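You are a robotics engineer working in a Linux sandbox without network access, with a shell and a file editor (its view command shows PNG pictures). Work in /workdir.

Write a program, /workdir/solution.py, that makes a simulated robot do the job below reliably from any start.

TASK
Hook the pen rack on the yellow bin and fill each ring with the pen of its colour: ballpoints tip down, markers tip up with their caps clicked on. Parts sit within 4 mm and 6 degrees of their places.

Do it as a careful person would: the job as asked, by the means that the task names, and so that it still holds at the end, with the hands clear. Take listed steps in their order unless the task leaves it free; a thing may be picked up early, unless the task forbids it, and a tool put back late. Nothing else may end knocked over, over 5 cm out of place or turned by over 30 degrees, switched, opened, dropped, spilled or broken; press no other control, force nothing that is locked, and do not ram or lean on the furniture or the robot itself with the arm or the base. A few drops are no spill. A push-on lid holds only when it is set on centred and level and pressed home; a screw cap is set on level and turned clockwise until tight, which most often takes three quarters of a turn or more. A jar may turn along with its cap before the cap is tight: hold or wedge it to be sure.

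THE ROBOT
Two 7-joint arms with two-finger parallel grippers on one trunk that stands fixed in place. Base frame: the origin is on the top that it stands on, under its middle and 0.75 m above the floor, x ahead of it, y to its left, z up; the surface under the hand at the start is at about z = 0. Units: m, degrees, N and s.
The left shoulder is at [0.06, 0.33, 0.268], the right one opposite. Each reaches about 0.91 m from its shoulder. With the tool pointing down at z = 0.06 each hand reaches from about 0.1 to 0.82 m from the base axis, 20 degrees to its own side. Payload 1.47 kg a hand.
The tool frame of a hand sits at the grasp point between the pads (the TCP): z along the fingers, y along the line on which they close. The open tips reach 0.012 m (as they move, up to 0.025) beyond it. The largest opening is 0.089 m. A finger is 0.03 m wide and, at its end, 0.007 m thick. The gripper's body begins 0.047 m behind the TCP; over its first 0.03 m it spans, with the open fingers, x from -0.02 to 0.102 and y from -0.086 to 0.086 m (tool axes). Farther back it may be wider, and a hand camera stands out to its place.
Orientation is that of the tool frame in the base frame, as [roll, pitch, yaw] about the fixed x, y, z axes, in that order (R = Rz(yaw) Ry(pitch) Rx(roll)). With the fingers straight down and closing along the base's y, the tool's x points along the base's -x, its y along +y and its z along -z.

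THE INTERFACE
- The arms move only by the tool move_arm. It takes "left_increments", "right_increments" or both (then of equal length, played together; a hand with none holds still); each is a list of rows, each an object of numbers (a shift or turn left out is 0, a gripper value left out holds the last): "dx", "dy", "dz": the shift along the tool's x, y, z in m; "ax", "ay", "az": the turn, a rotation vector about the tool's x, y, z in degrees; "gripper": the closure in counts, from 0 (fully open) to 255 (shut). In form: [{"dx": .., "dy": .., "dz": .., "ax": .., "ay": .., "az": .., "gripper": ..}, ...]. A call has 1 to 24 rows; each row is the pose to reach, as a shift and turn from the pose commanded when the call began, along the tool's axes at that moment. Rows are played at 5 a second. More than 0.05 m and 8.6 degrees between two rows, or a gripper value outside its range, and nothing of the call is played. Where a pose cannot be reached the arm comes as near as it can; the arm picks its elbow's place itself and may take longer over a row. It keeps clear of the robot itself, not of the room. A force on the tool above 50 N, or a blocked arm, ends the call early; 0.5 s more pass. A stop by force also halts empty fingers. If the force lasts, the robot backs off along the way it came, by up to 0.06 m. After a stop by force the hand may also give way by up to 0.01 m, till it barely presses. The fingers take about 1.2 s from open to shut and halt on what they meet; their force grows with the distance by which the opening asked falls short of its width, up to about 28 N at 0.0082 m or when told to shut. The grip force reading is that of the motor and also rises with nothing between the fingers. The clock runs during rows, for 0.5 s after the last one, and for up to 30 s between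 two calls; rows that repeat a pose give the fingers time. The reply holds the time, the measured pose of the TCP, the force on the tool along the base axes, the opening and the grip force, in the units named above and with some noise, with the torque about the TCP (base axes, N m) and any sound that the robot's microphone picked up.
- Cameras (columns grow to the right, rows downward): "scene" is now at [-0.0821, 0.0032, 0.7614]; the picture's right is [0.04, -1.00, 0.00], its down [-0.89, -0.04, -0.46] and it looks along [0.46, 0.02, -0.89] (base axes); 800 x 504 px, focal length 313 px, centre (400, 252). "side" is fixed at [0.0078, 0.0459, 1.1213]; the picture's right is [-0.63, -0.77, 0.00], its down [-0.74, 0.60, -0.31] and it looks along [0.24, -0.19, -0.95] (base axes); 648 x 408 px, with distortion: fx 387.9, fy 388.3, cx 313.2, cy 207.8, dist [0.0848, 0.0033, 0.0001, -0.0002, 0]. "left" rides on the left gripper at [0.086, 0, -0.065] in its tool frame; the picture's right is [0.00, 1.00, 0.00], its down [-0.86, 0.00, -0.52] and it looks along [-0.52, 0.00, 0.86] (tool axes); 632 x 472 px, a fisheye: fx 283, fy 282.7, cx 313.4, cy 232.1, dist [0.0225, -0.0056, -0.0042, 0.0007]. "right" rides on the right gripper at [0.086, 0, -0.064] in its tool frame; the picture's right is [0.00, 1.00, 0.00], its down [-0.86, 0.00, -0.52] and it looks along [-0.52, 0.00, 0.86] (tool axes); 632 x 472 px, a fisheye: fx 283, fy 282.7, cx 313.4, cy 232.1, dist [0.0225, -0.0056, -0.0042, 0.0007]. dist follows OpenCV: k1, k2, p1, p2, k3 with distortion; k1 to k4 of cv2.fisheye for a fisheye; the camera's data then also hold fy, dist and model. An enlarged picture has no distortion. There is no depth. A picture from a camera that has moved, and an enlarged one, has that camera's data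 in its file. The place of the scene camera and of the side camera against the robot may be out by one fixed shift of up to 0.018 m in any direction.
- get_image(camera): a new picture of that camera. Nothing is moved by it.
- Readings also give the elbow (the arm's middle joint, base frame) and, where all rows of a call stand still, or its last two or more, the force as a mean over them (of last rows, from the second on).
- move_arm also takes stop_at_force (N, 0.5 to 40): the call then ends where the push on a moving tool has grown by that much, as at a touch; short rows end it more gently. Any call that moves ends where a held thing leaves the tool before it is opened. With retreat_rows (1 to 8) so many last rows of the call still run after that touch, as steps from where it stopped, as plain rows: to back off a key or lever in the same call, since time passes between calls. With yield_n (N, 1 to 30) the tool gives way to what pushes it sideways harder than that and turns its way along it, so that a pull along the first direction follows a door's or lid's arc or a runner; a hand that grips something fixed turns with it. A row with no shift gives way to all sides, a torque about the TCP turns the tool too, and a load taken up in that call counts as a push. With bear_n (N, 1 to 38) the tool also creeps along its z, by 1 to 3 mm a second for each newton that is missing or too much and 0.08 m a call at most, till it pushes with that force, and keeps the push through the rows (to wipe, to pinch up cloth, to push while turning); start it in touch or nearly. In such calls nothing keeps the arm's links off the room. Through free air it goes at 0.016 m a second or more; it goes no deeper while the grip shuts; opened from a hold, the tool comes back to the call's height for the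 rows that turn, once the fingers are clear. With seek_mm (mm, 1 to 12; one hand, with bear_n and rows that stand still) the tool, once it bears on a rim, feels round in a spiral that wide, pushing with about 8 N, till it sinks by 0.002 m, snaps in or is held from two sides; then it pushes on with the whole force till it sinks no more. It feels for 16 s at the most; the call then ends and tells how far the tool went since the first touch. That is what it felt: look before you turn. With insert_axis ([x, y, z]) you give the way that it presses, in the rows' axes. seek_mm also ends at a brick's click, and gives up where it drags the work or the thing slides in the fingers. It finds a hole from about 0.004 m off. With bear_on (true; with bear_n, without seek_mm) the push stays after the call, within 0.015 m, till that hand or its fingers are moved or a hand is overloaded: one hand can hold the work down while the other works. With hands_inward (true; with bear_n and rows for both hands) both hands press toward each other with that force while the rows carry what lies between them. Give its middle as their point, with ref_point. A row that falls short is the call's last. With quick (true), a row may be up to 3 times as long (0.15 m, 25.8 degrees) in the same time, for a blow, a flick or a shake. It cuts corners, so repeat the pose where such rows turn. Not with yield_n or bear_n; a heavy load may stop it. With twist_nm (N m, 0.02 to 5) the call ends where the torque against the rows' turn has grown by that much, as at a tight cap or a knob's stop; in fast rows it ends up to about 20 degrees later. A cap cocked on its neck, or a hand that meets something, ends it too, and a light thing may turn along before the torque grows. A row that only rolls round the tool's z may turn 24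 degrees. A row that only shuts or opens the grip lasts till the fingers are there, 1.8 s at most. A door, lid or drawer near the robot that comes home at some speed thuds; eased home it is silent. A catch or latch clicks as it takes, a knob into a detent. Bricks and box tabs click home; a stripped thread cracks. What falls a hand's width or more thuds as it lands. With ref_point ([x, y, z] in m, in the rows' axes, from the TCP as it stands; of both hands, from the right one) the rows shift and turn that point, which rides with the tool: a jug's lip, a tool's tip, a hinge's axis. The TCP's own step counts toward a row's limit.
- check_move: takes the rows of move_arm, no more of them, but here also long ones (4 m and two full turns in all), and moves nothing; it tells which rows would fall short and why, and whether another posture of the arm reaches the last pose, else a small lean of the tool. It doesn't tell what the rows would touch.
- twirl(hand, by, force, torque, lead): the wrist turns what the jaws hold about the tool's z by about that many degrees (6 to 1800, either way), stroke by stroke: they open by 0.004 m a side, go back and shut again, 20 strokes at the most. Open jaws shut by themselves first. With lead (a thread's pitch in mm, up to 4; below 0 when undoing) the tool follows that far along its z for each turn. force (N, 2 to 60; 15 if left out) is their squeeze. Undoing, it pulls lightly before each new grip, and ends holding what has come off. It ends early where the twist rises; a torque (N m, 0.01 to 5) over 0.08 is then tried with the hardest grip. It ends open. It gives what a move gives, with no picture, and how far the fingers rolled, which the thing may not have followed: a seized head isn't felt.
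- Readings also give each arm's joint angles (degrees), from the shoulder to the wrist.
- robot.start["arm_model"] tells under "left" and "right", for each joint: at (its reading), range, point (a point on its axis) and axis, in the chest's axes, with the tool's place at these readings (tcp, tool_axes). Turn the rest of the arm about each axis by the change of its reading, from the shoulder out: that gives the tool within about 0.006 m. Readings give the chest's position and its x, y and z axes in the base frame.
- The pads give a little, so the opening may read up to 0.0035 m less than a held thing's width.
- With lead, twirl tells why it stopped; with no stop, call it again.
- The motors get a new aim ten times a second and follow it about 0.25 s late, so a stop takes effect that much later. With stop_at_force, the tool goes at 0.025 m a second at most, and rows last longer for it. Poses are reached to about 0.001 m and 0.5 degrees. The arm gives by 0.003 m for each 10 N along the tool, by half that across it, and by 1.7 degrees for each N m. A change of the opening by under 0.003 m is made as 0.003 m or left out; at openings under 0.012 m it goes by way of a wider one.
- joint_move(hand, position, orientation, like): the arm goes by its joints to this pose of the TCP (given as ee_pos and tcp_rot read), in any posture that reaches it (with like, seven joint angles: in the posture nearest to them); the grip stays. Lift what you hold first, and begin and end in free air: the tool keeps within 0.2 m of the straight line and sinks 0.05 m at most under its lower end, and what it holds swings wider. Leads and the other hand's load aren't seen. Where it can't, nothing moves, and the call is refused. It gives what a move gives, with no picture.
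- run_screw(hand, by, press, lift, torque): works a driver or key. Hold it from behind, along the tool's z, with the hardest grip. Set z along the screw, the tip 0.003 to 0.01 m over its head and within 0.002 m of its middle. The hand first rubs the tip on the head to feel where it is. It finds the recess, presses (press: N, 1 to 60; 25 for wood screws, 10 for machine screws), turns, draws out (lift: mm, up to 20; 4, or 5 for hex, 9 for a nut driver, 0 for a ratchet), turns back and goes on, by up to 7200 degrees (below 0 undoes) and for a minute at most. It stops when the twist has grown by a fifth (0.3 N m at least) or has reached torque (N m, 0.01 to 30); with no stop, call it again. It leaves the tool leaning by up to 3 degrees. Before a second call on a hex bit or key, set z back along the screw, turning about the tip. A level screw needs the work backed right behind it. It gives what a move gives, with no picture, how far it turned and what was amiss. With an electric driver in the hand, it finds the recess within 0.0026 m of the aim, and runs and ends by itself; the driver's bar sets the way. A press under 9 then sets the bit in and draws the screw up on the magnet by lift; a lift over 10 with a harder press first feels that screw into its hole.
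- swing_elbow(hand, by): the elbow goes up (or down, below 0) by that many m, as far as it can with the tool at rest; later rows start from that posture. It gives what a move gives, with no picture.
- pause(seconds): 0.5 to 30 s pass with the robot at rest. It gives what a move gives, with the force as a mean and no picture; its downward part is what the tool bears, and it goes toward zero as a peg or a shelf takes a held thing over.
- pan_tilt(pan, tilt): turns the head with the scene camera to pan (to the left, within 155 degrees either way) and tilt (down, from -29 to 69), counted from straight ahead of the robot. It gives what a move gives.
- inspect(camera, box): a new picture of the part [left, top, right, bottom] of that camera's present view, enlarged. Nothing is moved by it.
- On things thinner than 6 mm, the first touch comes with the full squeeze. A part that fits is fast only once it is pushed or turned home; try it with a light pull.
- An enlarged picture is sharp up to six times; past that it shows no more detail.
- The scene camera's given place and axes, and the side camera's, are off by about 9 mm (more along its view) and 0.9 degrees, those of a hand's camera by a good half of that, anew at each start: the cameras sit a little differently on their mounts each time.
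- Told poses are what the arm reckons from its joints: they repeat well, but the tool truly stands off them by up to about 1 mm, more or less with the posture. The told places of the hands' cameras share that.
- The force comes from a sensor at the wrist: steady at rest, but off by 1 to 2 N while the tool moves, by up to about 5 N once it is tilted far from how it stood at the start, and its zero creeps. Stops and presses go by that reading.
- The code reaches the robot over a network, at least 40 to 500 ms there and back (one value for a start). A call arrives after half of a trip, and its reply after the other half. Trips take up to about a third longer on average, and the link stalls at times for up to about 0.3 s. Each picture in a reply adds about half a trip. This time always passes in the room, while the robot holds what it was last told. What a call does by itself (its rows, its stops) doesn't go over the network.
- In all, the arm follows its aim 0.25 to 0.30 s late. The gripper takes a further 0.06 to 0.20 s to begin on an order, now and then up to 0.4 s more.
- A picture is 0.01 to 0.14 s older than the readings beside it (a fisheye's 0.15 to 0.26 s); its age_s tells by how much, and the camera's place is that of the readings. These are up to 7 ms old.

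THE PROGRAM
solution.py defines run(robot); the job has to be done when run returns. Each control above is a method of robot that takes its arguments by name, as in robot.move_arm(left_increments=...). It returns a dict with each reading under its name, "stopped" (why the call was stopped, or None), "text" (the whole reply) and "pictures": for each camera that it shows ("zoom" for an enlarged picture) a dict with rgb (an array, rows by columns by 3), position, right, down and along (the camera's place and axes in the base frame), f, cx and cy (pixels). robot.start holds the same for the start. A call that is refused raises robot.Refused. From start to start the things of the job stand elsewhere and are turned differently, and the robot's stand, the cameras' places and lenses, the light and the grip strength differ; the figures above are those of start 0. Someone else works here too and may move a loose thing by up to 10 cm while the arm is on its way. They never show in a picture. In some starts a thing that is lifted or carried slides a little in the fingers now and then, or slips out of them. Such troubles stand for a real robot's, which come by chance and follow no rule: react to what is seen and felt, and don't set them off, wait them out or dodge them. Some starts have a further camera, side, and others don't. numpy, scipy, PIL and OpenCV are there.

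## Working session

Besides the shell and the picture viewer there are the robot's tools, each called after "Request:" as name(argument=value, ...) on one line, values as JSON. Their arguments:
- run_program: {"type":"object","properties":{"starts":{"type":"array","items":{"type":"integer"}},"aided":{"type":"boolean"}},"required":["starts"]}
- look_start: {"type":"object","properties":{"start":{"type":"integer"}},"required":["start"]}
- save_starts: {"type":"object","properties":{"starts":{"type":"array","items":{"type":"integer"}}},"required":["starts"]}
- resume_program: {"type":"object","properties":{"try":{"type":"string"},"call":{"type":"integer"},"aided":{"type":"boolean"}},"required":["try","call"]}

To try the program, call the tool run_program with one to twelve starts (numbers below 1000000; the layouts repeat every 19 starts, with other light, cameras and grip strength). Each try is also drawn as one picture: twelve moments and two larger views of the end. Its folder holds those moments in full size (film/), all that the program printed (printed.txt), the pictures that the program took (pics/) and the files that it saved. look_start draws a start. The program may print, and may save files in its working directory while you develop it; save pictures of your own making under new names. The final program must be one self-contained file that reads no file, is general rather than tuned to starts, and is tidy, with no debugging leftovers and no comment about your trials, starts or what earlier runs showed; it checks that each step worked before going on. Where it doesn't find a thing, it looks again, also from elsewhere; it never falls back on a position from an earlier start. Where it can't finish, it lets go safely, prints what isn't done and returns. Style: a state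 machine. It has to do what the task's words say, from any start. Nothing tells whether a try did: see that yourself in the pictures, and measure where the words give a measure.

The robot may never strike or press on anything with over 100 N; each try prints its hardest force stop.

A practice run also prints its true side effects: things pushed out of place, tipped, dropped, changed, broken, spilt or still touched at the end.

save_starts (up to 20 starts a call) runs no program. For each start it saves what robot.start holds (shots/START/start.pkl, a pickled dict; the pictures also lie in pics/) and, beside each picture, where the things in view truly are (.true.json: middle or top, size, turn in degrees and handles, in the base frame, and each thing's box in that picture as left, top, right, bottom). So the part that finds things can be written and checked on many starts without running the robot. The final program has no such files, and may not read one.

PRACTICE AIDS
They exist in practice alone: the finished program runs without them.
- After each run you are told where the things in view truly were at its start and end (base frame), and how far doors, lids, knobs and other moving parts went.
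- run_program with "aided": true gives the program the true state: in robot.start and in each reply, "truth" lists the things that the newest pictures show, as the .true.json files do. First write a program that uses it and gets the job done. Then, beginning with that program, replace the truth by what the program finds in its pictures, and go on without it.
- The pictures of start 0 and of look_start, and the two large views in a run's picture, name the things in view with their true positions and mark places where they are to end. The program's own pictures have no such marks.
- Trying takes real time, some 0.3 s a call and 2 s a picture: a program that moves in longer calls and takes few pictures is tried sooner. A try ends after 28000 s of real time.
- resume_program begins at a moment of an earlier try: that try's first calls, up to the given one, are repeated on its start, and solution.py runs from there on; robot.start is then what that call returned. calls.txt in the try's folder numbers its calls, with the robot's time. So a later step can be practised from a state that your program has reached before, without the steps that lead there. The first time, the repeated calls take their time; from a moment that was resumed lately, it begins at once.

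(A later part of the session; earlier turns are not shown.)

```bash
cd /workdir; ls; wc -l src/*; cat src/a_head.py src/b_arm.py src/c_body.py
```

```text
dev
exp
pics
runs
shots
solution.py
src
start0
   95 src/a_head.py
  117 src/b_arm.py
  276 src/c_body.py
  124 src/d_fit.py
   45 src/e_eyes.py
  240 src/f_things.py
   99 src/g_table.py
  121 src/h_moves.py
  639 src/i_job.py
 1756 total
"""Hook the pen rack on the yellow bin, stand each pen in the ring of its colour and cap the open markers."""
import copy
import itertools
import math
import time
from collections import Counter, namedtuple

import cv2
import numpy as np
from scipy.ndimage import gaussian_filter, gaussian_filter1d
from scipy.sparse.csgraph import dijkstra
from scipy.spatial import cKDTree
from scipy.spatial.transform import Rotation

HANDS = ("left", "right")
UP = np.array([0.0, 0.0, 1.0])


class Trouble(Exception):
    """A step did not work; the state machine decides how to go on."""


class Refusal(Trouble):
    """The robot refused a call, and nothing moved."""


# ---------------------------------------------------------------- geometry

def unit(vector):
    return np.asarray(vector, float) / np.linalg.norm(vector)


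def heading(degrees):
    return np.array([math.cos(math.radians(degrees)), math.sin(math.radians(degrees)), 0.0])


def bearing(vector):
    return math.degrees(math.atan2(vector[1], vector[0]))


def wrap(degrees):
    return (degrees + 180) % 360 - 180


def turn(axis, degrees):
    return Rotation.from_euler(axis, degrees, degrees=True).as_matrix()


def roll_pitch_yaw(matrix):
    yaw = bearing(matrix[:3, 0])
    rest = turn("z", -yaw) @ matrix[:3, :3]
    return [math.degrees(math.atan2(-rest[1, 2], rest[1, 1])), math.degrees(math.atan2(-rest[2, 0], rest[0, 0])), yaw]


def pose(position, rotation=np.eye(3)):
    matrix = np.eye(4)
    matrix[:3, :3], matrix[:3, 3] = rotation, position
    return matrix


def level_pose(x, y, z, yaw):
    return pose([x, y, z], turn("z", yaw))


def shifted(matrix, shift):
    return pose(matrix[:3, 3] + shift, matrix[:3, :3])


def carry(matrix, points):
    """Points given in the frame `matrix`, in the frame around it."""
    return np.asarray(points) @ matrix[:3, :3].T + matrix[:3, 3]


def carry_balls(matrix, balls):
    return np.c_[carry(matrix, balls[:, :3]), balls[:, 3]]


def inverse(matrix):
    return pose(-matrix[:3, :3].T @ matrix[:3, 3], matrix[:3, :3].T)


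def gap(one, other):
    """Distance and angle between two poses."""
    angle = Rotation.from_matrix(one[:3, :3].T @ other[:3, :3]).magnitude()
    return np.linalg.norm(one[:3, 3] - other[:3, 3]), math.degrees(angle)


def fingers_down(yaw, lean=0.0):
    """Tool axes with the camera side toward `yaw` and the wrist leant that way by `lean`."""
    return turn("z", yaw) @ turn("y", lean) @ np.diag([1.0, -1.0, -1.0])


def standing(point, azimuth):
    """A frame on the point with its x axis up and its z axis toward the azimuth."""
    return pose(point, turn("z", azimuth + 180) @ turn("y", -90))


# ---------------------------------------------------------------- the arms' shape and kinematics

def row_of_balls(start, end, radius, count):
    return [(*point, radius) for point in np.linspace(start, end, count)]


# Balls (x, y, z, radius) that fill each link of the right arm, from its shoulder, with all joints at zero.
# The left arm is its mirror image.
LINK_BALLS = {
    0: row_of_balls((0, 0, -0.25), (0, 0, -0.1), 0.068, 5),
    1: [(0, 0, -0.05, 0.052), (0, 0, 0, 0.052), (0, 0.04, 0, 0.052)],
    2: [(0, 0.092, 0, 0.054), (0, 0.1, 0.06, 0.048), (0, 0.07, 0.12, 0.05), (0, 0, 0.14, 0.052), (0, 0, 0.19, 0.048)],
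    3: [(0.01, 0, 0.24, 0.048), (0.0525, 0, 0.293, 0.05), (0.0525, -0.04, 0.293, 0.048)],
    4: [(0.0525, -0.08, 0.293, 0.048), (0.015, -0.085, 0.335, 0.042), (-0.02, -0.05, 0.38, 0.044), (-0.025, 0, 0.42, 0.046)],
    5: [(-0.025, 0, 0.47, 0.044), (-0.025, 0.015, 0.52, 0.044), (-0.025, 0.045, 0.575, 0.04), (-0.025, 0.05, 0.6355, 0.046)],
    6: [(-0.025, -0.01, 0.6355, 0.046), (-0.065, -0.005, 0.6355, 0.044), (-0.101, 0, 0.635, 0.046), (-0.101, 0, 0.69, 0.046)],
}
# The gripper's body, its camera and its plug, in tool axes.
PALM_BALLS = ([(0, 0, -0.16, 0.046), (0.093, 0, -0.082, 0.021), (0.07, 0, -0.101, 0.011), (0.05, 0, -0.114, 0.011), (0.003, 0, -0.068, 0.024)]
              + [(x, side * y, z, radius) for side in (-1, 1) for x, y, z, radius in
                 ((0.003, 0.028, -0.068, 0.024), (-0.008, 0.039, -0.058, 0.012), (0.014, 0.039, -0.058, 0.012), (0, 0.02, -0.095, 0.031),
                  (0, 0.011, -0.125, 0.037), (-0.043, 0.008, -0.095, 0.016), (-0.043, 0.008, -0.11, 0.016))])
# The mast that carries the head, in the base frame.
MAST_BALLS = np.array(row_of_balls((0, 0, 0.04), (-0.125, 0, 0.7), 0.025, 17) + row_of_balls((-0.07, 0, 0.08), (0.06, 0, 0.08), 0.028, 4)
                      + [(0, 0, 0.02, 0.045), (-0.1, 0, 0.77, 0.07)])
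FULL_OPENING = 0.0888
CAMERA_MOUNT = pose([0.0864, 0.0, -0.0645], turn("y", -31.12) @ turn("z", 90))


def fingertip_reach(opening):
    """How far the tips stand beyond the TCP: the fingers swing on links."""
    return math.sqrt(0.055 ** 2 - (opening / 2 - 0.009) ** 2) - 0.030


def gripper_balls(opening):
    tip, half = fingertip_reach(opening), opening / 2
    balls = list(PALM_BALLS)
    for side in (-1, 1):
        balls += [(x, side * (half + 0.0035), tip - 0.004, 0.004) for x in (-0.011, 0, 0.011)]
        balls += [(x, side * (half + 0.007), tip - back, 0.008) for x in (-0.008, 0.008) for back in (0.017, 0.033)]
        balls += [(0, side * (half + 0.014), tip - 0.05, 0.014), (0, side * (half + 0.037), tip - 0.067, 0.013)]
    return np.array(balls)


class Chain:
    """One arm's kinematics, for many postures (rows of seven radians) at once."""

    def __init__(self, model, chest):
        self.axes = np.array([unit(axis) for axis in model["axis"]])
        self.points = np.array(model["point"]) + chest
        self.known_at = np.radians(model["at"])
        self.low, self.high = (np.radians(model["range"]) + np.radians([6, -6])).T
        self.tool_then = pose(np.array(model["tcp"]) + chest, Rotation.from_matrix(np.array(model["tool_axes"]).T).as_matrix())
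        self.shoulder = self.points[1]
        self.skew = np.array([np.cross(np.eye(3), axis) for axis in self.axes])
        upright = self.links(np.zeros((1, 7)))[0]
        self.ball_link = np.array([link for link, balls in LINK_BALLS.items() for _ in balls])
        balls = np.array([ball for balls in LINK_BALLS.values() for ball in balls]) * [1, np.sign(self.axes[0, 2]), 1, 1]
        self.ball_radii = balls[:, 3]
        self.ball_points = np.array([carry(inverse(upright[link]), self.shoulder + ball[:3]) for link, ball in zip(self.ball_link, balls)])

    def links(self, postures):
        """How each link has moved since the model's posture: an array of postures x 8 x 4 x 4."""
        angles = (postures - self.known_at)[:, :, None, None]
        spins = np.eye(3) + np.sin(angles) * self.skew + (1 - np.cos(angles)) * (self.skew @ self.skew)
        moves = np.tile(np.eye(4), (len(postures), 8, 1, 1))
        moves[:, 1:, :3, :3] = spins
        moves[:, 1:, :3, 3] = self.points - np.einsum("njab,jb->nja", spins, self.points)
        for link in range(2, 8):
            moves[:, link] = moves[:, link - 1] @ moves[:, link]
        return moves

    def tool(self, postures):
        return self.links(postures)[:, 7] @ self.tool_then

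    def balls(self, postures, tool_balls):
        """Middles (postures x balls x 3) and radii of the arm's balls, followed by those that ride on the tool."""
        moves = self.links(postures)
        own, tools = moves[:, self.ball_link], moves[:, 7] @ self.tool_then
        arm = np.einsum("nsab,sb->nsa", own[:, :, :3, :3], self.ball_points) + own[:, :, :3, 3]
        hand = np.einsum("nab,sb->nsa", tools[:, :3, :3], tool_balls[:, :3]) + tools[:, None, :3, 3]
        return np.concatenate([arm, hand], axis=1), np.r_[self.ball_radii, tool_balls[:, 3]]

    def slopes(self, moves):
        """The tool's shift and (scaled) turn for each joint's turn: postures x 7 x 6."""
        axes = np.einsum("njab,jb->nja", moves[:, :7, :3, :3], self.axes)
        points = np.einsum("njab,jb->nja", moves[:, :7, :3, :3], self.points) + moves[:, :7, :3, 3]
        tcp = (moves[:, 7] @ self.tool_then)[:, None, :3, 3]
        return np.concatenate([np.cross(axes, tcp - points), 0.25 * axes], axis=2)

    def awkwardness(self, postures):
        """Zero for an easy posture; grows toward a joint's limit or a singular posture."""
        to_limit = np.minimum(postures - self.low, self.high - postures)
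        weakest = np.linalg.svd(self.slopes(self.links(postures)), compute_uv=False)[:, -1]
        return (np.maximum(0, 1 - to_limit / 0.35) ** 2).sum(axis=1) + 3 * np.maximum(0, 1 - weakest / 0.07) ** 2

    def solve(self, targets, seeds, rounds=40):
        """Postures near the seeds that put the tool at the targets, and which of them do."""
        postures = np.clip(seeds, self.low, self.high)
        targets = np.broadcast_to(targets, (len(postures), 4, 4))
        solved = np.zeros(len(postures), bool)
        for _ in range(rounds):
            open_rows = np.flatnonzero(~solved)
            if not len(open_rows):
                break
            moves = self.links(postures[open_rows])
            tools, wanted = moves[:, 7] @ self.tool_then, targets[open_rows]
            twist = Rotation.from_matrix(wanted[:, :3, :3] @ tools[:, :3, :3].transpose(0, 2, 1)).as_rotvec()
            miss = np.c_[wanted[:, :3, 3] - tools[:, :3, 3], 0.25 * twist]
            solved[open_rows] = np.linalg.norm(miss, axis=1) < 5e-4
            slopes = self.slopes(moves)
            step = (slopes @ np.linalg.solve(slopes.transpose(0, 2, 1) @ slopes + 4e-4 * np.eye(6), miss[:, :, None]))[:, :, 0]
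            step /= np.maximum(1, np.abs(step).max(axis=1, keepdims=True) / 0.5)
            postures[open_rows] = np.clip(postures[open_rows] + step, self.low, self.high)
        return postures, solved


# ---------------------------------------------------------------- moving the robot

def grip_counts(opening):
    return int(round(np.clip(255 * (1 - opening / FULL_OPENING), 0, 255)))


class Body:
    """The robot's controls, and its latest readings."""

    def __init__(self, robot):
        self.robot = robot
        self.reading = robot.start
        chest = np.array(robot.start["chest position"])
        self.chains = {hand: Chain(robot.start["arm_model"][hand], chest) for hand in HANDS}
        self.aims = {hand: self.pose(hand) for hand in HANDS}
        self.views = dict(robot.start["pictures"])

    def act(self, control, **arguments):
        try:
            reply = getattr(self.robot, control)(**arguments)
        except self.robot.Refused as refusal:
            raise Refusal(f"{control} was refused: {refusal}") from None
        if "left_ee_pos" in reply:
            self.reading = reply
        self.views.update(reply.get("pictures") or {})
        return reply

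    def pose(self, hand):
        return pose(self.reading[f"{hand}_ee_pos"], turn("xyz", self.reading[f"{hand}_tcp_rot"]))

    def posture(self, hand):
        return np.radians(self.reading[f"{hand}_joint angles"])

    def opening(self, hand):
        return self.reading[f"{hand}_gripper_width"]

    def force(self, hand):
        return np.array(self.reading.get(f"{hand}_mean force", self.reading[f"{hand}_contact_force"]))

    def moment(self, hand):
        return np.array(self.reading[f"{hand}_moment"])

    def play(self, hand, rows, **options):
        return self.act("move_arm", **{f"{hand}_increments": rows}, **options)

    def glide(self, hand, target, stride=0.03, opening=None, rest=0, **options):
        """Move the tool in a straight line; `rest` rows at the end let it settle."""
        change = inverse(self.aims[hand]) @ target
        shift, twist = change[:3, 3], Rotation.from_matrix(change[:3, :3]).as_rotvec(degrees=True)
        count = min(24 - rest, max(1, math.ceil(np.linalg.norm(shift) / stride), math.ceil(np.linalg.norm(twist) / 7.5)))
        grip = {} if opening is None else {"gripper": grip_counts(opening)}
        rows = [dict(zip(("dx", "dy", "dz", "ax", "ay", "az"), (np.r_[shift, twist] * min(row / count, 1)).tolist()), **grip)
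                for row in range(1, count + rest + 1)]
        reply = self.play(hand, rows, **options)
        distance, angle = gap(self.pose(hand), target)
        self.aims[hand] = target
        if reply["stopped"]:
            self.aims[hand] = shifted(target, self.pose(hand)[:3, 3] - target[:3, 3])
        elif "stop_at_force" not in options and (angle > 2.5 or distance > 0.004):
            self.aims[hand] = self.pose(hand)
        return reply

    def go(self, hand, target, **options):
        """A glide that has to arrive."""
        self.glide(hand, target, **options)
        distance, angle = gap(self.pose(hand), target)
        if distance > 0.004 or angle > 2.5:
            raise Trouble(f"the {hand} hand stopped {distance * 1000:.0f} mm and {angle:.0f} degrees short")

    def rise(self, hand, height, **options):
        self.glide(hand, shifted(self.aims[hand], UP * height), **options)

    def set_opening(self, hand, opening):
        self.play(hand, [{"gripper": grip_counts(opening)}] * 2)
        return self.opening(hand)

    def swing(self, hand, posture):
        """Go by the joints to a nearby posture."""
        target = self.chains[hand].tool(posture[None])[0]
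        self.act("joint_move", hand=hand, position=target[:3, 3].tolist(), orientation=roll_pitch_yaw(target), like=np.degrees(posture).tolist())
        self.aims[hand] = target
        if gap(self.pose(hand), target)[0] > 0.02:
            self.aims[hand] = self.pose(hand)
            raise Trouble(f"the {hand} arm was stopped on its way")


# ---------------------------------------------------------------- planning round the things in the room

Box = namedtuple("Box", "frame half rounding")
Plan = namedtuple("Plan", "cost hand choice posture")
NO_BALLS = np.zeros((0, 4))
CLUTTER_HEIGHT = 0.06
UNSEEN_HEIGHT = 0.27
TALL_MARGIN = 0.02
TRAVEL_MARGIN = 0.012
DETOUR_COST = 0.3


def solids_of(thing, place):
    return [Box(place @ pose(np.add(low, high) / 2), np.subtract(high, low) / 2, thing.rounding) for low, high in thing.boxes]


def distance_to_box(points, solid):
    beyond = np.abs((points - solid.frame[:3, 3]) @ solid.frame[:3, :3]) - solid.half
    return np.linalg.norm(np.maximum(beyond, 0), axis=-1) + np.minimum(beyond.max(axis=-1), 0) - solid.rounding


def least_gap(middles, radii, others, other_radii):
    squares = (middles ** 2).sum(-1)[..., :, None] + (others ** 2).sum(-1)[..., None, :] - 2 * middles @ np.swapaxes(others, -1, -2)
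    return (np.sqrt(np.maximum(squares, 0)) - radii[:, None] - other_radii).min(axis=(-1, -2))


class Planner:
    """Finds postures and paths that keep clear of the table, the known things and the robot itself."""

    def __init__(self, body):
        self.body = body
        self.solids = []
        self.seen_around = None
        self.tall = None
        self.load = NO_BALLS
        self.parked = {}
        self.random = np.random.default_rng(0)

    def carried(self, hand):
        return np.vstack([gripper_balls(self.body.opening(hand)), self.load])

    def avoid(self, points):
        """Keep clear of these points on tall things, of what is under them and of what may be a little above them."""
        if len(points):
            self.tall = cKDTree(np.vstack([points + UP * height for height in np.arange(-0.09, 0.1, 0.03)]))

    def room_clearance(self, middles, radii):
        clear = np.where(middles[..., 2] < radii - 0.0005, 0, 1.0)
        for solid in self.solids:
            clear = np.minimum(clear, distance_to_box(middles, solid))
        if self.tall is not None:
            clear = np.minimum(clear, self.tall.query(middles, distance_upper_bound=0.16)[0] - TALL_MARGIN)
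        return clear - radii

    def room_for(self, paths, tool_balls):
        """The least room that each path (a list of the tool's poses) leaves to balls that ride on the tool."""
        paths = np.asarray(paths)
        middles = np.einsum("kmab,sb->kmsa", paths[..., :3, :3], tool_balls[:, :3]) + paths[:, :, None, :3, 3]
        return self.room_clearance(middles, tool_balls[:, 3]).min(axis=(1, 2))

    def clutter_height(self, middles):
        """How high unlisted things may reach: low where the table has been looked over, high elsewhere."""
        if self.seen_around is None:
            return UNSEEN_HEIGHT
        distance = np.linalg.norm(middles[..., :2] - self.seen_around[:2], axis=-1)
        return np.interp(distance, (0.5, 0.65), (CLUTTER_HEIGHT, UNSEEN_HEIGHT))

    def clearance(self, hand, postures, tool_balls, planning=False):
        """The least room left to the tool by the things, to the arm by the things, and to both by the robot.
        In planning, the other arm counts as parked and the tool may go down among the clutter."""
        chain, other = self.body.chains[hand], HANDS[hand == "left"]
        middles, radii = chain.balls(postures, tool_balls)
        link = np.r_[chain.ball_link, np.full(len(tool_balls), 7)]
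        room = self.room_clearance(middles, radii)
        over_clutter = np.minimum(room, middles[..., 2] - radii - self.clutter_height(middles))
        tool = (room if planning else over_clutter)[:, link == 7].min(axis=1)
        arm = over_clutter[:, (link >= 3) & (link < 7)].min(axis=1)
        other_posture = self.parked[other][0].posture if planning and other in self.parked else self.body.posture(other)
        others, other_radii = self.body.chains[other].balls(other_posture[None], np.array(PALM_BALLS + [(0, 0, -0.01, 0.06)]))
        fixed = np.vstack([np.c_[others[0], other_radii], MAST_BALLS])
        own = least_gap(middles[:, link > 1], radii[link > 1], fixed[:, :3], fixed[:, 3])
        for inner, outer in ((link <= 1, link >= 4), (link == 2, link >= 5), (link == 3, link >= 6), (link == 4, link == 7)):
            own = np.minimum(own, least_gap(middles[:, inner], radii[inner], middles[:, outer], radii[outer]))
        return tool, arm, own

    def seeds(self, hand, count):
        chain = self.body.chains[hand]
        seeds = self.random.uniform(chain.low, chain.high, (count, 7))
        seeds[:, 1], seeds[:, 3] = self.random.uniform(-0.7, 1.2, count), self.random.uniform(1.0, 2.8, count)
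        seeds[:, [0, 2, 4]] *= 0.7
        return seeds

    def plans(self, hand, choices, tool_balls, tries=24):
        """Postures to begin the choices in, the easiest first. A choice is a list of poses that the tool glides
        through; the first is in free air. Choices that can't be done are left out."""
        chain, now = self.body.chains[hand], self.body.posture(hand)
        choices = np.asarray(choices)
        which = np.repeat(np.flatnonzero(self.room_for(choices, tool_balls) > 0), tries)
        postures = self.seeds(hand, len(which))
        postures[::tries] = now
        first, cost = None, np.zeros(len(which))
        for step in range(choices.shape[1]):
            if not len(which):
                return []
            before = postures
            postures, good = chain.solve(choices[which, step], before)
            first = postures if step == 0 else first
            good &= (step == 0) | (np.abs(postures - before).max(axis=1) < 0.9)
            which, postures, first, cost = which[good], postures[good], first[good], cost[good]
            tool, arm, own = self.clearance(hand, postures, tool_balls, planning=True)
            cost = cost + (chain.awkwardness(postures) + 2 * np.maximum(0, 1 - own / 0.05) ** 2 + np.maximum(0, 1 - arm / 0.08) ** 2
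                           + 0.3 * np.maximum(0, 1 - tool / 0.02) ** 2 + 2 * np.maximum(0, 1 - tool / 0.003) ** 2) * 3 / choices.shape[1]
            good = (arm > 0.012) & (own > 0.015)
            which, postures, first, cost = which[good], postures[good], first[good], cost[good]
        elbows = np.einsum("nab,b->na", chain.links(first)[:, 3], np.r_[chain.points[3], 1])
        cost = cost + 0.06 * np.abs(first - now).sum(axis=1) + 2 * (0.57 - elbows[:, 2])
        best = {}
        for index in np.argsort(cost):
            best.setdefault((which[index], *(first[index, [0, 4]] > 0)), Plan(cost[index], hand, int(which[index]), first[index]))
        return list(best.values())

    def is_clear(self, hand, start, end):
        """Whether the straight way between two postures is free. Where an end is tight, the way may be as tight near it."""
        share = np.linspace(0, 1, max(4, int(np.abs(end - start).max() / 0.04)))
        tool, arm, own = self.clearance(hand, start + share[:, None] * (end - start), self.carried(hand))
        for room, wanted in ((tool, TRAVEL_MARGIN), (arm, 0.025), (own, 0.015)):
            allowed = np.minimum(wanted, np.minimum(room[0] + 0.15 * share, room[-1] + 0.15 * (1 - share)) - 0.003)
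            if (room < allowed).any():
                return False
        return True

    def way(self, hand, goal):
        """Postures that lead to the goal, if any do: the shortest free chain among random ones between here and there."""
        chain, start = self.body.chains[hand], self.body.posture(hand)
        if self.is_clear(hand, start, goal):
            return [goal]
        shares = self.random.uniform(-0.3, 1.3, (1500, 1)).clip(0, 1)
        vias = (start + shares * (goal - start) + self.random.normal(0, 1, (1500, 7)) * self.random.uniform(0.1, 0.8, (1500, 1))).clip(chain.low, chain.high)
        tool, arm, own = self.clearance(hand, vias, self.carried(hand))
        vias = vias[(tool > 0.03) & (arm > 0.04) & (own > 0.025) & (chain.tool(vias)[:, 2, 3] < 0.65) & (chain.awkwardness(vias) < 1.5)]
        stops = np.vstack([start, goal, vias[:250]])
        lengths = np.linalg.norm((stops[:, None] - stops) * [1, 1, 1, 1, 0.7, 0.7, 0.3], axis=2)
        lengths, free = lengths + 0.15 * lengths ** 2 + 0.6, set()
        for _ in range(500):
            toward = dijkstra(lengths, indices=1, return_predecessors=True)[1]
            route = [0]
            while toward[route[-1]] >= 0:
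                route.append(toward[route[-1]])
            if route[-1] != 1:
                break
            for leg in zip(route, route[1:]):
                if leg not in free and not self.is_clear(hand, *stops[list(leg)]):
                    lengths[leg] = lengths[leg[::-1]] = np.inf
                    break
                free.add(leg)
            else:
                return list(stops[route[1:]])
        return []

    def follow(self, hand, end, longest=1.3):
        """Swing straight to a posture, in stretches short enough for the arm to take them on and to keep to them."""
        start = self.body.posture(hand)
        for posture in np.linspace(start, end, 1 + math.ceil(np.abs(end - start)[:6].max() / longest + 1e-6))[1:]:
            try:
                self.body.swing(hand, posture)
                trace("swing", hand, np.round(np.degrees(self.body.posture(hand) - posture)), self.body.reading["time"])
            except Refusal:
                trace("refused", np.round(np.degrees(self.body.posture(hand))), np.round(np.degrees(posture)))
                if longest < 0.2:
                    raise
                self.follow(hand, posture, longest / 3)

    def travel(self, plans):
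        """Swing an arm to the easiest of its plans to which there is a free way. Gives that plan."""
        hand = plans[0].hand
        for _ in range(4):
            start = self.body.posture(hand)
            for plan in sorted(plans[:8], key=lambda plan: plan.cost + DETOUR_COST * (not self.is_clear(hand, start, plan.posture))):
                ends = self.way(hand, plan.posture)
                if ends:
                    break
            for end in ends:
                self.follow(hand, end)
                if np.abs(self.body.posture(hand) - end).max() > 0.35:
                    break
            if np.all(np.less(gap(self.body.pose(hand), self.body.chains[hand].tool(plan.posture[None])[0]), (0.01, 3))):
                return plan
        raise Trouble(f"the {hand} arm found no way")
```

```bash
cd /workdir; cat src/d_fit.py src/e_eyes.py
```

```text
# ---------------------------------------------------------------- pictures, and fitting outlines to them

GAMMA = 2.1


class Picture:
    """A picture with its camera's pose (axes right, down, along) and the balls that may hide things in it."""

    def __init__(self, data, frame=None, blinds=NO_BALLS):
        self.data = data
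        axes = Rotation.from_matrix(np.column_stack([data["right"], data["down"], data["along"]])).as_matrix()
        self.frame = pose(data["position"], axes) if frame is None else frame
        self.eye = self.frame[:3, 3]
        self.blinds = blinds[np.linalg.norm(blinds[:, :3] - self.eye, axis=1) > blinds[:, 3] + 0.02]
        self.light = cv2.GaussianBlur((data["rgb"].astype(np.float32) / 255) ** GAMMA, (0, 0), 0.6)
        self.size = np.array(self.light.shape[1::-1])
        self.focal, self.centre = np.array([data["f"], data.get("fy", data["f"])]), np.array([data["cx"], data["cy"]])
        if data.get("model") == "fisheye":
            self.angles = np.linspace(0, 1.08, 600)
            self.radii = self.angles * np.polyval([*data["dist"][::-1], 1], self.angles ** 2)
        else:
            self.angles = np.linspace(0, 1.2, 1200)
            self.radii = np.tan(self.angles)

    def behind(self, balls):
        """The same picture, knowing that these balls hide things too."""
        picture = copy.copy(self)
        picture.blinds = np.vstack([self.blinds, balls])
        return picture

    def project(self, points):
        local = (points - self.eye) @ self.frame[:3, :3]
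        off_axis = np.hypot(local[..., 0], local[..., 1]) + 1e-9
        radii = np.interp(np.arctan2(off_axis, local[..., 2]), self.angles, self.radii, right=9.0)
        return self.centre + self.focal * local[..., :2] * (radii / off_axis)[..., None]

    def rays(self, pixels):
        flat = (pixels - self.centre) / self.focal
        radii = np.linalg.norm(flat, axis=-1, keepdims=True) + 1e-9
        angles = np.interp(radii, self.radii, self.angles)
        return np.concatenate([flat / radii * np.sin(angles), np.cos(angles)], axis=-1) @ self.frame[:3, :3].T

    def frames(self, points):
        pixels = self.project(points)
        return ((pixels > 2) & (pixels < self.size - 3)).all(axis=-1)

    def shows(self, points):
        distances = np.linalg.norm(points - self.eye, axis=-1, keepdims=True)
        toward = self.blinds[:, :3] - self.eye
        along = (points - self.eye) @ toward.T / distances
        hidden = (along > 0) & (along < distances) & ((toward ** 2).sum(axis=1) - along ** 2 < self.blinds[:, 3] ** 2)
        return self.frames(points) & ~hidden.any(axis=-1)

    def sample(self, points):
        """Colours, in proportion to the light, at a two-dimensional array of points."""
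        return cv2.remap(self.light, self.project(points).astype(np.float32), None, cv2.INTER_LINEAR, borderMode=cv2.BORDER_REPLICATE)

    def log_colours(self, points):
        return np.log(255 * self.sample(points) ** (1 / GAMMA) + 15)


def units(vectors):
    return vectors / (np.linalg.norm(vectors, axis=-1, keepdims=True) + 1e-12)


def strokes(segments, spacing):
    """Points along straight segments, each followed by the segment's direction."""
    rows = []
    for start, end in np.asarray(segments, float):
        count = max(2, round(np.linalg.norm(end - start) / spacing))
        rows += [np.r_[start + (end - start) * (step + 0.5) / count, unit(end - start)] for step in range(count)]
    return np.array(rows)


def best_step(strength, slopes, middle, spread, random):
    """The step that puts most outline points on strong edges, by a narrowing random search."""
    mean, rows = np.zeros(len(spread)), np.arange(len(strength))
    for _ in range(12):
        steps = random.multivariate_normal(mean, spread, 500)
        columns = np.clip(np.rint(steps @ slopes.T).astype(int) + strength.shape[1] // 2, 0, strength.shape[1] - 1)
        scores = strength[rows, columns].mean(axis=1) - 0.002 * ((steps + middle) ** 2).sum(axis=1)
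        elite = steps[np.argsort(-scores)[:40]]
        mean, spread = elite.mean(axis=0), 0.75 * np.atleast_2d(np.cov(elite.T)) + 0.25 * spread
    return mean


def fit(pictures, outline, frame, doubts, reach, pivot=np.eye(4), sharpness=0.0003):
    """Move `frame` so that the thing's outline lies on the pictures' edges, looking `reach` far for them.

    `outline(eye)` gives points and their directions along the edges, in the thing's frame. `doubts` tells how far off
    the three shifts and three turns (degrees) of its `pivot` may be. Gives the pose and the share of the outline found."""
    scale = np.r_[doubts[:3], np.radians(doubts[3:])]
    free, random = np.flatnonzero(scale), np.random.default_rng(0)
    moved, found = np.zeros(len(free)), 0.0
    for blur in np.geomspace(max(reach / 8, sharpness), sharpness, 5):
        strength, slopes = [], []
        for picture in pictures:
            eye = carry(inverse(frame), picture.eye)
            points, along = np.hsplit(outline(eye), 2)
            seen = picture.shows(carry(frame, points))
            points, across = points[seen], units(np.cross(along, points - eye))[seen]
            if len(points):
                pitch = np.maximum(blur, 0.8 * np.linalg.norm(points - eye, axis=1, keepdims=True) / picture.focal[0]) / 5
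                colours = picture.sample(carry(frame, points[:, None] + np.arange(-60, 61)[:, None] * (pitch * across)[:, None]))
                colours /= colours[:, 40:81].mean(axis=1, keepdims=True) + 0.01
                change = np.linalg.norm(gaussian_filter1d(colours, 3, axis=1, order=1), axis=2) * 7.5
                strength.append(gaussian_filter1d(change / (change + 0.6), 3, axis=1))
                points, across = carry(inverse(pivot), points), across @ pivot[:3, :3]
                slopes.append((np.c_[across, np.cross(points, across)] * scale)[:, free] / pitch)
        if sum(map(len, strength)) < 12:
            return frame, 0.0
        strength, slopes = np.vstack(strength), np.vstack(slopes)
        strength -= np.median(strength, axis=1, keepdims=True)
        spread = np.linalg.inv(np.eye(len(free)) + slopes.T @ slopes / len(slopes) / 25 ** 2)
        step = best_step(strength, slopes, moved, spread, random)
        moved += step
        change = np.zeros(6)
        change[free] = step * scale[free]
        frame = frame @ pivot @ pose(change[:3], Rotation.from_rotvec(change[3:]).as_matrix()) @ inverse(pivot)
        columns = np.clip(np.rint(slopes @ step).astype(int) + 60, 0, 120)
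        found = np.mean(strength[np.arange(len(columns)), columns] > 0.1)
    return frame, found


# ---------------------------------------------------------------- the cameras

# Outline of an open finger as its hand's camera sees it, in tool axes (mm).
FINGER_EDGES = np.array([[(15.8, 46.9, 10.8), (15.9, 50.4, 10.8)], [(16.1, 51.5, 9.0), (16.3, 51.3, -3.0)],
                         [(8.3, 58.3, -13.3), (8.3, 58.3, -24.3)], [(10.0, 44.4, 11.6), (-10.0, 44.4, 11.6)],
                         [(-14.5, 44.4, 8.0), (-14.5, 44.4, -20.0)], [(13.5, 60.6, -35.7), (9.6, 64.2, -35.1)]]) / 1000


class Eyes:
    """Takes pictures, and knows where the hands' cameras really sit."""

    def __init__(self, body):
        self.body = body
        self.mounts = {hand: CAMERA_MOUNT for hand in HANDS}

    def calibrate(self, hand, data):
        """Find the camera's place on the hand from where it sees the open fingers."""
        fingers = strokes(np.vstack([FINGER_EDGES, FINGER_EDGES * [1, -1, 1]]), 0.001)
        tool, found = fit([Picture(data, CAMERA_MOUNT)], lambda eye: fingers, np.eye(4), (0.004, 0.004, 0.007, 0.35, 0.35, 0.35), 0.015)
        if found > 0.75:
            self.mounts[hand] = inverse(tool) @ CAMERA_MOUNT
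        return found > 0.75

    def blinds(self):
        balls = [MAST_BALLS]
        for hand, chain in self.body.chains.items():
            middles, radii = chain.balls(self.body.posture(hand)[None], np.zeros((0, 4)))
            balls += [np.c_[middles[0], radii], carry_balls(self.body.pose(hand), gripper_balls(self.body.opening(hand)))]
        return np.vstack(balls)

    def look(self, camera, around=None):
        """A new picture; with `around`, enlarged to the part that shows these points."""
        frame = None
        if camera in HANDS:
            self.body.act("pause", seconds=0.5)
            frame = self.body.pose(camera) @ self.mounts[camera]
        if around is None:
            return Picture(self.body.act("get_image", camera=camera)["pictures"][camera], frame, self.blinds())
        whole = Picture(self.body.views[camera], frame)
        pixels = whole.project(around)
        low = np.clip(pixels.min(axis=0) - 12, 0, whole.size - 60)
        high = np.clip(pixels.max(axis=0) + 12, low + 60, whole.size)
        return Picture(self.body.act("inspect", camera=camera, box=[int(edge) for edge in (*low, *high)])["pictures"]["zoom"], frame, self.blinds())
```

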